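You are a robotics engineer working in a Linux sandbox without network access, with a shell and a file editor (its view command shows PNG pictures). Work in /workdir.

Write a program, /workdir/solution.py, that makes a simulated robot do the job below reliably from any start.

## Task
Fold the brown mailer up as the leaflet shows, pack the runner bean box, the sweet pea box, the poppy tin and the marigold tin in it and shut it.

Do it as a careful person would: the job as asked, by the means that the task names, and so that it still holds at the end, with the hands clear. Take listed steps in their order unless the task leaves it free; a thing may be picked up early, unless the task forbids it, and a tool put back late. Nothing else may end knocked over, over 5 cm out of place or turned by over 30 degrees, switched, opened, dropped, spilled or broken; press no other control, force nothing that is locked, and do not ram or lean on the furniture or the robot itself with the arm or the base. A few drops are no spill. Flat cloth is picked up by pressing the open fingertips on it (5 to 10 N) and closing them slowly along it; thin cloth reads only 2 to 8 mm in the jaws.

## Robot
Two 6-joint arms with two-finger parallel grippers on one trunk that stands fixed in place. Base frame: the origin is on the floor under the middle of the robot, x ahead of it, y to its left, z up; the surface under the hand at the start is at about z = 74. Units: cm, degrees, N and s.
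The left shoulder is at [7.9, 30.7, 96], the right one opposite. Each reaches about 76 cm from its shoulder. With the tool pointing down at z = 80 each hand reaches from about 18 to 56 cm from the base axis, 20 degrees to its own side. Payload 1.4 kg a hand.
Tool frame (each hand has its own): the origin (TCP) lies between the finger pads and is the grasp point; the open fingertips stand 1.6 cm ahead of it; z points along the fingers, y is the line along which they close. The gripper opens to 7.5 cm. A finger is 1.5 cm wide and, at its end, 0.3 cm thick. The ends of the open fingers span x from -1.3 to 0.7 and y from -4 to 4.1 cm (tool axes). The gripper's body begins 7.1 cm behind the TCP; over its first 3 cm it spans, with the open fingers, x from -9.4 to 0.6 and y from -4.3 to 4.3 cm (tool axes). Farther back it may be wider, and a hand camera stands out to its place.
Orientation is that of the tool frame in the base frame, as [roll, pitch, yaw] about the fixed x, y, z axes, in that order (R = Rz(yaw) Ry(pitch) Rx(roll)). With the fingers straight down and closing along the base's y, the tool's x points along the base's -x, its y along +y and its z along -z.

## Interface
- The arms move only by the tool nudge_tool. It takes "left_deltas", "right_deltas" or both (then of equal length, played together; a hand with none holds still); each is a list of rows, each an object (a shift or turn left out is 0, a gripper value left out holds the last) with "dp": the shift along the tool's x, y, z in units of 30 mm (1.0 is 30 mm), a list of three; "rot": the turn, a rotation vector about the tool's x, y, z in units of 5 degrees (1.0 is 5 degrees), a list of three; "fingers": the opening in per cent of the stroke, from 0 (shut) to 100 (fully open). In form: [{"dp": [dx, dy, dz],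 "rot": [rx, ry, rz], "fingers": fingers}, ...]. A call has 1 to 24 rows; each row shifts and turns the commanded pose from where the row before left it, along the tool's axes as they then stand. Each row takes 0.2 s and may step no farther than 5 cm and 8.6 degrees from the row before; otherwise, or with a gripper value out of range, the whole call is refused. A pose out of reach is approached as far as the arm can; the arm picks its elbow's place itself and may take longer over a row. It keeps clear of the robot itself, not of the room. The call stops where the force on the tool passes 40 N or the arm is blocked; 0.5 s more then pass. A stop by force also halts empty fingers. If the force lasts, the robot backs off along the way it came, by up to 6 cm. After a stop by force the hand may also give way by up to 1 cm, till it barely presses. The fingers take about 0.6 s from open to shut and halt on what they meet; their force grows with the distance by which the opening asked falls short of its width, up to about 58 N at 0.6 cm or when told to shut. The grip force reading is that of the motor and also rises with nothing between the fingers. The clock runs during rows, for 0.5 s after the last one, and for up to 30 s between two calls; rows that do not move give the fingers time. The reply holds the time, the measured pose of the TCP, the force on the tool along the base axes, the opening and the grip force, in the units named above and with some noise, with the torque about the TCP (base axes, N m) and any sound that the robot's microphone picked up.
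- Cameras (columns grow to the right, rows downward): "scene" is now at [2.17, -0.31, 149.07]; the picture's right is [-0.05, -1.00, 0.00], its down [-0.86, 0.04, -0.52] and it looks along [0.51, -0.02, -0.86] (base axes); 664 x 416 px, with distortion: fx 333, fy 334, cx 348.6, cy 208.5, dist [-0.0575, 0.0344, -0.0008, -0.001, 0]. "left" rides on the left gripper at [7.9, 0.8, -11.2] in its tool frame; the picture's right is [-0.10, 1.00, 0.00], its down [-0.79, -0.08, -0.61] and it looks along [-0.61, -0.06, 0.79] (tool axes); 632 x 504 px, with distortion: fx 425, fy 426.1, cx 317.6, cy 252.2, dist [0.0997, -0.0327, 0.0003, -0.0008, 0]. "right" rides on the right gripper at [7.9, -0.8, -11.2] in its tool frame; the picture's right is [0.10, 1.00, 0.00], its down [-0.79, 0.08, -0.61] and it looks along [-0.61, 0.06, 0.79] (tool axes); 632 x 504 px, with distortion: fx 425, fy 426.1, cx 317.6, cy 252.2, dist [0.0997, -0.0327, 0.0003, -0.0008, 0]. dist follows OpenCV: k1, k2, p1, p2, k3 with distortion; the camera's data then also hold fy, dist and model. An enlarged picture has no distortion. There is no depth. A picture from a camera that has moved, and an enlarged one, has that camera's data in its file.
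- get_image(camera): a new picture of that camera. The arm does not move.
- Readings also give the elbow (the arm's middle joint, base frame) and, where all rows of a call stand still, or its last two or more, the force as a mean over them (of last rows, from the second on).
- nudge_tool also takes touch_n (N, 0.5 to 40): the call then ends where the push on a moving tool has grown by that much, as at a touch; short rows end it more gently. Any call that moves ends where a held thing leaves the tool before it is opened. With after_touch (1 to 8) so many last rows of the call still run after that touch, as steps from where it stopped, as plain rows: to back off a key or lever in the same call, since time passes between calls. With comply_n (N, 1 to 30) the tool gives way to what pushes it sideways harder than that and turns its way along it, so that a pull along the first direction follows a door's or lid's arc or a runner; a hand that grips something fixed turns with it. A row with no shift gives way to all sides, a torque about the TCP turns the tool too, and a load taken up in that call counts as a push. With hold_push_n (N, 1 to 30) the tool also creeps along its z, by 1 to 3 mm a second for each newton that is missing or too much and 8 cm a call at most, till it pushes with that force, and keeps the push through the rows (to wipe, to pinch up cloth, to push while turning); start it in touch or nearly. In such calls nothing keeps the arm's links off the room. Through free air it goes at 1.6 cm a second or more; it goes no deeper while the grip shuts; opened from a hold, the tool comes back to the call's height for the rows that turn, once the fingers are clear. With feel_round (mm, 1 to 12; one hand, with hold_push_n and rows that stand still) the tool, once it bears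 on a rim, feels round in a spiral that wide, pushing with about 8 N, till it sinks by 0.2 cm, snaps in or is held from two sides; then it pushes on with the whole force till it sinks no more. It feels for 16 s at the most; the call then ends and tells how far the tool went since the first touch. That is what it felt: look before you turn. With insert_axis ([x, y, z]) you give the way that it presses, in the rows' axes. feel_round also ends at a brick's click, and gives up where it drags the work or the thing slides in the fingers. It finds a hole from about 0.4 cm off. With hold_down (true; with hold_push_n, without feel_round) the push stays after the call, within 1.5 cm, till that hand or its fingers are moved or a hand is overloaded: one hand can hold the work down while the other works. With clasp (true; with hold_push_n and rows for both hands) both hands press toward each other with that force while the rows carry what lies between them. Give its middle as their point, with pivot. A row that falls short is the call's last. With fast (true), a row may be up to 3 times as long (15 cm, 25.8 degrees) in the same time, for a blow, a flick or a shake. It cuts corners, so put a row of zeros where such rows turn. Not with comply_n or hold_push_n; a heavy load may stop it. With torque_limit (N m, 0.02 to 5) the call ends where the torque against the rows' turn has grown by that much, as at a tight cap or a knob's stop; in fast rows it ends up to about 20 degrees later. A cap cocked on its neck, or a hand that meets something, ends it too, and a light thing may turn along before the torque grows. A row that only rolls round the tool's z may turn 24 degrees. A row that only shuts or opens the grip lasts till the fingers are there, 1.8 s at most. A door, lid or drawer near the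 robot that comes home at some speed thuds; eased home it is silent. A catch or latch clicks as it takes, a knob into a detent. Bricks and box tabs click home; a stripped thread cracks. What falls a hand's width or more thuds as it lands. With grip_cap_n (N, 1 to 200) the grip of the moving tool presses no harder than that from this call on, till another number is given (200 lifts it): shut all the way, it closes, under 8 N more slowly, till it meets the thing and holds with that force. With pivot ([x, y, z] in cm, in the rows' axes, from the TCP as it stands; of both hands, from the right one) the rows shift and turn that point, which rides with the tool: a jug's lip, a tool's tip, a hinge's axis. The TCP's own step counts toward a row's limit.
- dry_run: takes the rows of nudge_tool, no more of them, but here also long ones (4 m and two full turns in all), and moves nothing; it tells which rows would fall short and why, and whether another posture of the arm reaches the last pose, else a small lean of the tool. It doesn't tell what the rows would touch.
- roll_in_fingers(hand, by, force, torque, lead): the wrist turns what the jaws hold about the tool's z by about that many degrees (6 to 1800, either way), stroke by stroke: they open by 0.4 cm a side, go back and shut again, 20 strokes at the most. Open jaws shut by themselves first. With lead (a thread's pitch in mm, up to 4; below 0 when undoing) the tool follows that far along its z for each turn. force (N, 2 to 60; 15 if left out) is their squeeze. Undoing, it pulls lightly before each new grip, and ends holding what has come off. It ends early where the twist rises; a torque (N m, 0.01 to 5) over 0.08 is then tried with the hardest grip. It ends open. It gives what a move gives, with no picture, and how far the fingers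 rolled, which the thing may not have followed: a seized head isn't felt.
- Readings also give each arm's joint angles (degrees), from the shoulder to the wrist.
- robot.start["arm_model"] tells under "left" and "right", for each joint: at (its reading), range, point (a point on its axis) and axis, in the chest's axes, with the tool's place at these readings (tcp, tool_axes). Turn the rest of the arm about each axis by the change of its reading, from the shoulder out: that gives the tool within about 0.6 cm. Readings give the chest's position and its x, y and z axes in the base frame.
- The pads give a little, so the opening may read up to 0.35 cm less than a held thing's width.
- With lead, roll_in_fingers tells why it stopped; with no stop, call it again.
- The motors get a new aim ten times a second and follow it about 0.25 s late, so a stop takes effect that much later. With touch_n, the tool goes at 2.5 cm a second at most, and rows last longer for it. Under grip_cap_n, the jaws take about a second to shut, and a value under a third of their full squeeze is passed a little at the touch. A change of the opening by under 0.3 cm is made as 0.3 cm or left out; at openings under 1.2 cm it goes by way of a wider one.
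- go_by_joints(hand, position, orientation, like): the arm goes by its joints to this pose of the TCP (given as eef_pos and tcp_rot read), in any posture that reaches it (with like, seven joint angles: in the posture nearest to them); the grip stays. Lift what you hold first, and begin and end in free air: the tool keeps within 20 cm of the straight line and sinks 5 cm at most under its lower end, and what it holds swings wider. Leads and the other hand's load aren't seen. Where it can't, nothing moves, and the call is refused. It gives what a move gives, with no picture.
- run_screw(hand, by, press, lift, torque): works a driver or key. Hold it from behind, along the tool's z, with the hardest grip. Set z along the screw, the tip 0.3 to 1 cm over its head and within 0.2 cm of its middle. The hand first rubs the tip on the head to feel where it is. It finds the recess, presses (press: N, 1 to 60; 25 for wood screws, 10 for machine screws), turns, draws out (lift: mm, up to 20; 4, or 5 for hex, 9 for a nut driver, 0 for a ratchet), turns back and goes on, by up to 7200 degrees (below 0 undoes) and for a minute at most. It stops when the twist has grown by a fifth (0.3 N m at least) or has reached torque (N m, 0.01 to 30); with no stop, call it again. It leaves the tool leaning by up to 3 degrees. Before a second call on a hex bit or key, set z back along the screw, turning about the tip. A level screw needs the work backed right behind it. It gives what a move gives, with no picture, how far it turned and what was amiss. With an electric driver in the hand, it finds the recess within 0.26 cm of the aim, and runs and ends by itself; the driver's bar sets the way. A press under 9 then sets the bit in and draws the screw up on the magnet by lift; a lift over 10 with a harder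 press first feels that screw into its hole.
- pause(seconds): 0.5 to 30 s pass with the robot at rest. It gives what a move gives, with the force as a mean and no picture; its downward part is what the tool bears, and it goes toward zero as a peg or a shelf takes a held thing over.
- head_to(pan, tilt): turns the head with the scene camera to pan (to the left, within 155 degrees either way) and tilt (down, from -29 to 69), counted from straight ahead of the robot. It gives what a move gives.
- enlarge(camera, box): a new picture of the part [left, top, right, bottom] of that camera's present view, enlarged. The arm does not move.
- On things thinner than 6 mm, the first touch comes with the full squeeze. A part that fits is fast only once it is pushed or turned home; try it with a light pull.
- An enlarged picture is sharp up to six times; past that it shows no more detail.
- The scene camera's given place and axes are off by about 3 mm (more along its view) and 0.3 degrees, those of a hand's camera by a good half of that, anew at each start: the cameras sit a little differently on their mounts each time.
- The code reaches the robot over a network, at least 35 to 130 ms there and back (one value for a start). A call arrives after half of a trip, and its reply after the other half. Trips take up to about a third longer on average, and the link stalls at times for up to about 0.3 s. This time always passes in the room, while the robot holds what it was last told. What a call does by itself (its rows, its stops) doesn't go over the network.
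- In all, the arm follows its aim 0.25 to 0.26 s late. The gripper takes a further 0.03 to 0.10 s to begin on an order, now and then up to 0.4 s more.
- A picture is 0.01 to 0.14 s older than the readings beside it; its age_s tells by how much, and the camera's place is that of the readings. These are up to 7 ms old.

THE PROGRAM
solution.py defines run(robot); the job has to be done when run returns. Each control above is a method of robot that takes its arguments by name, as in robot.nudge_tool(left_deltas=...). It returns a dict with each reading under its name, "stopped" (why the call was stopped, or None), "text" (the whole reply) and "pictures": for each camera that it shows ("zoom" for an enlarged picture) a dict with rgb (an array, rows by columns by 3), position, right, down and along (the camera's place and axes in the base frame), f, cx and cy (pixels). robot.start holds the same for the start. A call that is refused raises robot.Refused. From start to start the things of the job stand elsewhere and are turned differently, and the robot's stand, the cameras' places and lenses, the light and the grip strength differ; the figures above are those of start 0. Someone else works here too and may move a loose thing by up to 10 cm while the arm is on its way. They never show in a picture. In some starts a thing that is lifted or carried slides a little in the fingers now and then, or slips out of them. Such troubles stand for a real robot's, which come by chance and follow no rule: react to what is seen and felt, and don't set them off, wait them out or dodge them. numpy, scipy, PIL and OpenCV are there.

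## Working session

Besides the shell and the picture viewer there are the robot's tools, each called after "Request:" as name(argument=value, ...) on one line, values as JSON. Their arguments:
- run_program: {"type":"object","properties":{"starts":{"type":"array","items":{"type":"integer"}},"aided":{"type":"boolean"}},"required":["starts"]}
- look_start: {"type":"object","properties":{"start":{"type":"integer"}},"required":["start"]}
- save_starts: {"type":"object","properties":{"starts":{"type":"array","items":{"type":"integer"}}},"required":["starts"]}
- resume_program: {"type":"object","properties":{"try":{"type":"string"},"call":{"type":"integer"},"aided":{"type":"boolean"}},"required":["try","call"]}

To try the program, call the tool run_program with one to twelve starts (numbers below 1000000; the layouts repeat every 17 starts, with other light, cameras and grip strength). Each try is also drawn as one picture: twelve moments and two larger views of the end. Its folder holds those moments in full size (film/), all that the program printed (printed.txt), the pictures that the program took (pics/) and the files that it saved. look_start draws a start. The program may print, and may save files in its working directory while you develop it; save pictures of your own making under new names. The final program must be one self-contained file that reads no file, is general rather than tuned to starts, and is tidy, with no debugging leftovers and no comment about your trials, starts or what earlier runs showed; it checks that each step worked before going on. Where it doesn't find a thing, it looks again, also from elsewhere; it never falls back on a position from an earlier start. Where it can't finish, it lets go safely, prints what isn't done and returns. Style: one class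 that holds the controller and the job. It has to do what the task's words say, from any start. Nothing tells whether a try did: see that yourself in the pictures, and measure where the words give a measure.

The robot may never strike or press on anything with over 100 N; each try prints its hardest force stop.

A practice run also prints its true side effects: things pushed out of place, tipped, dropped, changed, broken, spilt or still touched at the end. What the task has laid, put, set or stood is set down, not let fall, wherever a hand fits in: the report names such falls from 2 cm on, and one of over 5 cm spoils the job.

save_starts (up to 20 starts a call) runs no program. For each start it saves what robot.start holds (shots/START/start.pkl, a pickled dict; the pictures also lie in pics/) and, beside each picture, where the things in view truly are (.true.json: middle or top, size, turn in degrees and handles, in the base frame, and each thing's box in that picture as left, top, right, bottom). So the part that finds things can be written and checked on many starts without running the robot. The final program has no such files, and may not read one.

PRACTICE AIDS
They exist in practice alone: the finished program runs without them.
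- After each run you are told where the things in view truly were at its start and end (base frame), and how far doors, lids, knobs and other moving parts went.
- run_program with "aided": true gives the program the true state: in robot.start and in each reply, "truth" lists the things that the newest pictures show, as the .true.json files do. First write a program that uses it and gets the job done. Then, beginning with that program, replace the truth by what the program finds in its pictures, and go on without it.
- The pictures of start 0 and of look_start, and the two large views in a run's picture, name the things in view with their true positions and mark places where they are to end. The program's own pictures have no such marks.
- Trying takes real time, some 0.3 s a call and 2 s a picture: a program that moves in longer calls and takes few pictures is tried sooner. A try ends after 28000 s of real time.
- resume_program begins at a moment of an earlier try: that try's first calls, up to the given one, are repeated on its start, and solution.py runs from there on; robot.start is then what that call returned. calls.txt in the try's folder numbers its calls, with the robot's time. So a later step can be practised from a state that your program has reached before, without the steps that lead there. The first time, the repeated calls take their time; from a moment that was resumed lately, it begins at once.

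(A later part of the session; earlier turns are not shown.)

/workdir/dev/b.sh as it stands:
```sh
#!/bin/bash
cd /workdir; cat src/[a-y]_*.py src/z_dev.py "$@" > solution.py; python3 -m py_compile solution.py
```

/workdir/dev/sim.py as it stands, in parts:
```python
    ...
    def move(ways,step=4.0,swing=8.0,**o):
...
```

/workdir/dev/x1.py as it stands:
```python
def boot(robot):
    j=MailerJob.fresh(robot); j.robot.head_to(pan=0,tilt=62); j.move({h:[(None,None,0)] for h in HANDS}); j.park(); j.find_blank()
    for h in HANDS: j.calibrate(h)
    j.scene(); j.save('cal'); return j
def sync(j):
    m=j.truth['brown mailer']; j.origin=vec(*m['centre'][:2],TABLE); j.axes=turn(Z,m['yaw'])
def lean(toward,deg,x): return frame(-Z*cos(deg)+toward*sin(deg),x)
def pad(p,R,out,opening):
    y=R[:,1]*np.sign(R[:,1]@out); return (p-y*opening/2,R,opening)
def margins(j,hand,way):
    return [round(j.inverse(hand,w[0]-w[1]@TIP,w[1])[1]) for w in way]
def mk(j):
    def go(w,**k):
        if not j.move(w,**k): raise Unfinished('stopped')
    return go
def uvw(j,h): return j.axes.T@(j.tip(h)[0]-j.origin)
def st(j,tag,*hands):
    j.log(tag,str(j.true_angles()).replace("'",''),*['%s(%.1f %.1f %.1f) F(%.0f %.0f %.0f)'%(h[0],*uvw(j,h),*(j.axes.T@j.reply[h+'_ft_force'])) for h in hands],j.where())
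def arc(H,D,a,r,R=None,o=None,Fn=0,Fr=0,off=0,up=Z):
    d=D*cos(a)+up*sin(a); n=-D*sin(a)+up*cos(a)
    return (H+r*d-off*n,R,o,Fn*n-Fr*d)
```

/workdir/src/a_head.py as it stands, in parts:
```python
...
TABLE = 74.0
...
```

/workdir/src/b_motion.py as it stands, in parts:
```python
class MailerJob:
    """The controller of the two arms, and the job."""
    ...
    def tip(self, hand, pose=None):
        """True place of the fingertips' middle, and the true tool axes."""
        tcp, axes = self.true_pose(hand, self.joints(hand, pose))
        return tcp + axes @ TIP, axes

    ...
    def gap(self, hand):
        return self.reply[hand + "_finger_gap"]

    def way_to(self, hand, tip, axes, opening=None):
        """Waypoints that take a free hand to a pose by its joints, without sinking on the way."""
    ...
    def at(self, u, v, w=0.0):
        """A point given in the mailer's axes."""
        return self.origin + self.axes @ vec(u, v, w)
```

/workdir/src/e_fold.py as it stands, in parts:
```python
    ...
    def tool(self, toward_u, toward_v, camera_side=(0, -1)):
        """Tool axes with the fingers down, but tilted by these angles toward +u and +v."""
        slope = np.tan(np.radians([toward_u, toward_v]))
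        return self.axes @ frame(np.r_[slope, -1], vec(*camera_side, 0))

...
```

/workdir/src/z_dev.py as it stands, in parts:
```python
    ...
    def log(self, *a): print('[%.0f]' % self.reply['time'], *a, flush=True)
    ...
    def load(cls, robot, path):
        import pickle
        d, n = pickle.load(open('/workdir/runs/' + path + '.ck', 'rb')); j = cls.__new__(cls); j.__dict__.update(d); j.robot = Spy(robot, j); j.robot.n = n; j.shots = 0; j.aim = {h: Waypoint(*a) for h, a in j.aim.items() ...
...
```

Request:
resume_program(try="044_start3", call=114, aided=true)

```text
start 3: the program ran to its end; ended at 345 s after 21 calls; force stops 0; side effects: seed mailer is still touched; picture: runs/047_start3/film.png
truly, at the start (base frame, cm): brown mailer middle [42.8, -4.8, 74.1], turned 15.0 degrees; runner bean box middle [44.5, 31.6, 75.0], turned -125.0 degrees; brown mailer inside top [42.7, -4.4, 74.3], turned 15.0 degrees; sweet pea box middle [24.1, 35.1, 74.9], turned -125.0 degrees; poppy tin middle [36.2, -25.3, 74.8], turned 72.0 degrees; marigold tin middle [29.0, -36.9, 74.8], turned 46.0 degrees; brown mailer left lid wing middle [27.8, 8.9, 74.1], turned to 0.0 degrees (shut 90.0, open 0.0); brown mailer lid middle [38.5, 11.6, 74.1], turned to -0.0 degrees (shut 90.0, open 0.0); brown mailer tuck flap middle [36.5, 19.4, 74.1], turned to -0.0 degrees (shut 90.0, open 0.0); brown mailer left front ear middle [33.1, -16.0, 74.1], turned to -0.0 degrees (shut 90.0, open 0.0); brown mailer left wall top middle [27.1, -8.9, 74.1], turned to 0.0 degrees (shut 90.0, open 0.0); brown mailer left outer wall middle [30.2, -8.1, 74.1], turned to -0.0 degrees (shut 90.0, open 0.0); brown mailer left inner wall middle [24.0, -9.7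, 74.1], turned to 0.0 degrees (shut 90.0, open 0.0); brown mailer left back ear middle [28.8, 0.2, 74.1], turned to 0.0 degrees (shut 90.0, open 0.0); brown mailer back wall middle [40.6, 3.5, 74.1], turned to -0.0 degrees (shut 90.0, open 0.0); brown mailer right lid wing middle [49.2, 14.5, 74.1], turned to 0.0 degrees (shut 90.0, open 0.0)
truly, at the end (base frame, cm): brown mailer middle [41.5, -0.3, 74.1], turned -91.0 degrees; runner bean box middle [44.5, 31.6, 75.0], turned -125.0 degrees; brown mailer inside top [41.9, -0.3, 74.3], turned -91.0 degrees; sweet pea box middle [24.1, 35.1, 74.9], turned -125.0 degrees; poppy tin middle [34.3, -25.7, 74.8], turned 96.0 degrees; marigold tin middle [29.0, -36.9, 74.8], turned 46.0 degrees; brown mailer right outer wall middle [41.4, -10.4, 77.1], turned to 89.7 degrees (shut 90.0, open 0.0); brown mailer right inner wall middle [41.4, -9.7, 77.3], turned to 103.5 degrees (shut 90.0, open 0.0); brown mailer right front ear middle [38.2, -10.0, 77.0], turned to 89.5 degrees (shut 90.0, open 0.0); brown mailer right wall top middle [41.4, -10.0, 80.0], turned to 75.6 degrees (shut 90.0, open 0.0); brown mailer front wall middle [35.8, -0.2, 77.0], turned to 89.1 degrees (shut 90.0, open 0.0); brown mailer right back ear middle [44.8, -10.1, 77.1], turned to 89.6 degrees (shut 90.0, open 0.0); brown mailer back wall middle [47.5, -0.4, 77.1], turned to 84.4 degrees (shut 90.0, open 0.0); brown mailer left front ear middle [38.4, 9.3, 77.0], turned to 95.2 degrees (shut 90.0, open 0.0); brown mailer right lid wing middle [48.1, -11.4, 85.5], turned to 0.0 degrees (shut 90.0, open 0.0); brown mailer left outer wall middle [41.7, 12.7, 74.2], turned to 0.2 degrees (shut 90.0, open 0.0)
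truly, parts that move: brown mailer left lid wing turns from 90 (shut) to 0 (open) degrees: 0 at the start, 0 to 0 on the way, 0 at the end; brown mailer lid turns from 90 (shut) to 0 (open) degrees: -0 at the start, -0 to 0.7 on the way, 0.7 at the end; brown mailer tuck flap turns from 90 (shut) to 0 (open) degrees: -0 at the start, -0 to -0 on the way, -0 at the end; brown mailer left front ear turns from 90 (shut) to 0 (open) degrees: -0 at the start, -0 to 95.2 on the way, 95.2 at the end; brown mailer left wall top turns from 90 (shut) to 0 (open) degrees: 0 at the start, 0 to 0 on the way, 0 at the end; brown mailer left outer wall turns from 90 (shut) to 0 (open) degrees: -0 at the start, -0 to 0.2 on the way, 0.2 at the end; brown mailer left inner wall turns from 90 (shut) to 0 (open) degrees: 0 at the start, 0 to 0 on the way, 0 at the end; brown mailer left back ear turns from 90 (shut) to 0 (open) degrees: 0 at the start, 0 to 0 on the way, 0 at the end
[320] up {lfe:95 bw:84 fw:89 rbe:96 row:91 rwt:12 riw:29 rfe:100} r(11.4 -0.4 7.3) F(2 -1 0) box 0.0 0.0 0.1/0
[323] over {lfe:95 bw:84 fw:89 rbe:91 row:88 rwt:86 riw:38 rfe:97} r(9.9 -0.4 3.5) F(0 -0 2) box 0.0 0.0 0.1/0
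[324] gap 4.6 {lfe:95 bw:84 fw:89 rbe:90 row:90 rwt:91 riw:39 rfe:94} r(7.7 -0.2 3.1) F(4 -3 3) box 0.0 0.0 0.1/0
[325] gap 3.2 {lfe:95 bw:85 fw:89 rbe:90 row:90 rwt:94 riw:59 rfe:94} r(8.4 -0.2 1.9) F(1 -0 3) box 0.0 0.0 0.1/0
[326] gap 2.3 {lfe:95 bw:85 fw:89 rbe:92 row:90 rwt:88 riw:74 rfe:94} r(8.8 -0.2 1.7) F(4 -2 11) box 0.0 0.0 0.1/0
[328] pinched 0.84 {lfe:95 bw:84 fw:89 rbe:90 row:90 rwt:70 riw:110 rfe:90} r(9.5 -0.1 1.6) F(2 -1 1) box 0.0 0.0 0.1/0
[328] CHECKPOINT pinched 047_start3 call 121
[328] ([90.3, 69.9, 110.2], 0.84, 52.1)
[329] 25 ([90.2, 69.8, 110.2], 0.86, 27.1)
[330]   down ([90.3, 69.8, 110.3], 0.86, 27.1) 1.6399343286864365
[332] 15 ([90.3, 69.8, 110.3], 0.89, 16.2)
[333]   down ([90.3, 69.8, 110.2], 0.89, 16.6) 1.62621237874977
[334] 10 ([90.3, 69.8, 110.2], 0.91, 11.4)
[336]   down ([90.2, 72.6, 107.5], 0.91, 11.3) 1.5740475245034986
[337] 7 ([90.1, 72.7, 107.5], 0.91, 6.7)
[338]   down ([90.1, 73.7, 106.4], 0.94, 6.4) 1.5453937433197922
[340] 5 ([90.1, 73.7, 106.4], 0.91, 6.0)
[341]   down ([90.0, 75.5, 104.8], 0.94, 6.0) 1.4916452766634762
[342] 3 ([90.0, 75.5, 104.8], 0.94, 5.9)
[344]   down ([90.1, 75.8, 104.5], 0.94, 5.9) 1.5000204385295461
[345] open {lfe:95 bw:84 fw:89 rbe:90 row:90 rwt:76 riw:104 rfe:90} r(9.7 -0.2 1.2) F(-0 1 -1) box 0.0 0.0 0.1/0
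```

```bash
cd /workdir && cat > dev/e24.py <<'EOF'
def run(robot):
    j=MailerJob.load(robot,'047_start3/pinched'); h='right'; side=1
    a=j.aim[h]
    def ang(): A=j.truth; return [A['right '+k]['now'] for k in ('outer wall','wall top','inner wall')], A['back wall']['now'], j.gap(h), j.reply[h+'_gripper_force'], round(j.tip(h)[0][2]-TABLE,2), [l for l in j.reply['text'].split('\n') if 'sound' in l.lower() or 'click' in l or 'hear' in l]
    j.move({h:[a,a]},grip_cap_n=10); j.log(ang())
    for f in (8,12,16,20,25):
        j.move({h:[a._replace(push=a.push-f*Z)]}); j.log('  down',f,ang())
    j.move({h:[a]}); j.log(ang())
    j.go({'right':[(None,None,3),(None,None,3)]},grip_cap_n=200); j.log('open',ang())
    j.go({'right':[(j.at(9.5,-3,10),None)]})
    R=j.tool(-25*side,10,(side,-.3))
    def P(w,f=0): return (j.at(side*9.3,-1,w),R,0,-f*Z)
    j.go({h:j.way_to(h,*P(9)[:3])+[P(7.3)]})
    for f in (5,12,20):
        j.go({h:[P(6.2,f)]},step=1); j.log('press',f,ang())
        j.go({h:[P(7.3)]},step=1); j.log('  free',ang())
EOF
dev/b.sh dev/x1.py dev/e24.py
```

```text
(no output)
```

Request:
resume_program(try="047_start3", call=121, aided=true)

```text
start 3: the program ran to its end; ended at 351 s after 16 calls; force stops 0; side effects: seed mailer is still touched; picture: runs/048_start3/film.png
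truly, at the start (base frame, cm): brown mailer middle [42.8, -4.8, 74.1], turned 15.0 degrees; runner bean box middle [44.5, 31.6, 75.0], turned -125.0 degrees; brown mailer inside top [42.7, -4.4, 74.3], turned 15.0 degrees; sweet pea box middle [24.1, 35.1, 74.9], turned -125.0 degrees; poppy tin middle [36.2, -25.3, 74.8], turned 72.0 degrees; marigold tin middle [29.0, -36.9, 74.8], turned 46.0 degrees; brown mailer left lid wing middle [27.8, 8.9, 74.1], turned to 0.0 degrees (shut 90.0, open 0.0); brown mailer lid middle [38.5, 11.6, 74.1], turned to -0.0 degrees (shut 90.0, open 0.0); brown mailer tuck flap middle [36.5, 19.4, 74.1], turned to -0.0 degrees (shut 90.0, open 0.0); brown mailer left front ear middle [33.1, -16.0, 74.1], turned to -0.0 degrees (shut 90.0, open 0.0); brown mailer left wall top middle [27.1, -8.9, 74.1], turned to 0.0 degrees (shut 90.0, open 0.0); brown mailer left outer wall middle [30.2, -8.1, 74.1], turned to -0.0 degrees (shut 90.0, open 0.0); brown mailer left inner wall middle [24.0, -9.7, 74.1], turned to 0.0 degrees (shut 90.0, open 0.0); brown mailer left back ear middle [28.8, 0.2, 74.1], turned to 0.0 degrees (shut 90.0, open 0.0); brown mailer back wall middle [40.6, 3.5, 74.1], turned to -0.0 degrees (shut 90.0, open 0.0); brown mailer right lid wing middle [49.2, 14.5, 74.1], turned to 0.0 degrees (shut 90.0, open 0.0)
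truly, at the end (base frame, cm): brown mailer middle [41.5, -0.3, 74.1], turned -91.0 degrees; runner bean box middle [44.5, 31.6, 75.0], turned -125.0 degrees; brown mailer inside top [41.9, -0.3, 74.3], turned -91.0 degrees; sweet pea box middle [24.1, 35.1, 74.9], turned -125.0 degrees; poppy tin middle [34.3, -25.7, 74.8], turned 96.0 degrees; marigold tin middle [29.0, -36.9, 74.8], turned 46.0 degrees; brown mailer right wall top middle [41.4, -10.1, 80.0], turned to 80.0 degrees (shut 90.0, open 0.0); brown mailer front wall middle [35.8, -0.2, 77.0], turned to 89.1 degrees (shut 90.0, open 0.0); brown mailer right inner wall middle [41.4, -9.7, 77.2], turned to 99.2 degrees (shut 90.0, open 0.0); brown mailer right outer wall middle [41.4, -10.4, 77.1], turned to 89.6 degrees (shut 90.0, open 0.0); brown mailer right front ear middle [38.2, -10.0, 77.0], turned to 90.0 degrees (shut 90.0, open 0.0); brown mailer right back ear middle [44.7, -10.1, 77.0], turned to 89.8 degrees (shut 90.0, open 0.0); brown mailer back wall middle [47.3, -0.4, 77.1], turned to 87.9 degrees (shut 90.0, open 0.0); brown mailer right lid wing middle [47.4, -11.4, 85.5], turned to 0.0 degrees (shut 90.0, open 0.0); brown mailer left front ear middle [38.4, 9.3, 77.0], turned to 95.2 degrees (shut 90.0, open 0.0); brown mailer lid middle [47.5, -0.4, 85.4], turned to 0.7 degrees (shut 90.0, open 0.0)
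truly, parts that move: brown mailer left lid wing turns from 90 (shut) to 0 (open) degrees: 0 at the start, 0 to 0 on the way, 0 at the end; brown mailer lid turns from 90 (shut) to 0 (open) degrees: -0 at the start, -0 to 0.7 on the way, 0.7 at the end; brown mailer tuck flap turns from 90 (shut) to 0 (open) degrees: -0 at the start, -0 to -0 on the way, -0 at the end; brown mailer left front ear turns from 90 (shut) to 0 (open) degrees: -0 at the start, -0 to 95.2 on the way, 95.2 at the end; brown mailer left wall top turns from 90 (shut) to 0 (open) degrees: 0 at the start, 0 to 0 on the way, 0 at the end; brown mailer left outer wall turns from 90 (shut) to 0 (open) degrees: -0 at the start, -0 to 0.2 on the way, 0.2 at the end; brown mailer left inner wall turns from 90 (shut) to 0 (open) degrees: 0 at the start, 0 to 0 on the way, 0 at the end; brown mailer left back ear turns from 90 (shut) to 0 (open) degrees: 0 at the start, 0 to 0 on the way, 0 at the end
[329] ([90.3, 69.9, 110.2], 84.4, 0.91, 13.5, np.float64(1.59), [])
[330]   down 8 ([90.3, 72.7, 107.4], 84.4, 0.91, 13.4, np.float64(1.5), [])
[331] !! ['heard: click, click']
[331]   down 12 ([90.2, 80.0, 100.4], 87.3, 0.91, 10.3, np.float64(1.17), ['heard: click, click'])
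[332]   down 16 ([90.3, 80.1, 100.3], 87.7, 0.91, 10.0, np.float64(0.54), [])
[333]   down 20 ([90.3, 80.1, 100.3], 87.7, 0.91, 10.3, np.float64(0.51), [])
[334]   down 25 ([90.0, 80.1, 100.3], 87.7, 0.91, 9.7, np.float64(0.35), [])
[337] ([89.7, 80.1, 100.3], 87.7, 0.91, 10.0, np.float64(0.64), [])
[338] open ([89.6, 79.9, 99.3], 87.8, 3.02, 0.0, np.float64(0.66), [])
[343] press 5 ([89.8, 79.9, 99.3], 87.9, 0.0, 38.5, np.float64(6.42), [])
[344]   free ([89.6, 79.9, 99.3], 87.9, 0.0, 38.2, np.float64(6.78), [])
[346] press 12 ([90.4, 79.9, 99.3], 87.9, 0.0, 38.0, np.float64(6.35), [])
[347]   free ([89.6, 79.9, 99.3], 87.9, 0.0, 38.5, np.float64(6.81), [])
[349] press 20 ([90.4, 80.0, 99.2], 87.9, 0.0, 38.6, np.float64(6.01), [])
[351]   free ([89.6, 80.0, 99.2], 87.9, 0.0, 38.9, np.float64(6.8), [])
```

```bash
cd /workdir; ls; ls src dev; wc -l src/*
```

```text
__pycache__
ck
dev
geo.py
pics
runs
shots
solution.py
src
start0
dev:
b.sh
blank.py
cal12.pkl
cal3.pkl
cal8.pkl
e1.py
e10.py
e11.py
e12.py
e13.py
e14.py
e15.py
e16.py
e17.py
e18.py
e19.py
e2.py
e20.py
e21.py
e22.py
e23.py
e24.py
e3.py
e4.py
e5.py
e6.py
e7.py
e8.py
e9.py
g1.py
kin.py
lib.py
lib0.py
mk.sh
rect.py
rect1.py
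s1.py
s2.py
s3.py
sheet.py
sim.py
top.py
vis.py
x0.py
x1.py

src:
a_head.py
b_motion.py
c_vision.py
e_fold.py
z_dev.py
  176 src/a_head.py
  236 src/b_motion.py
  199 src/c_vision.py
  223 src/e_fold.py
   54 src/z_dev.py
  888 total
```

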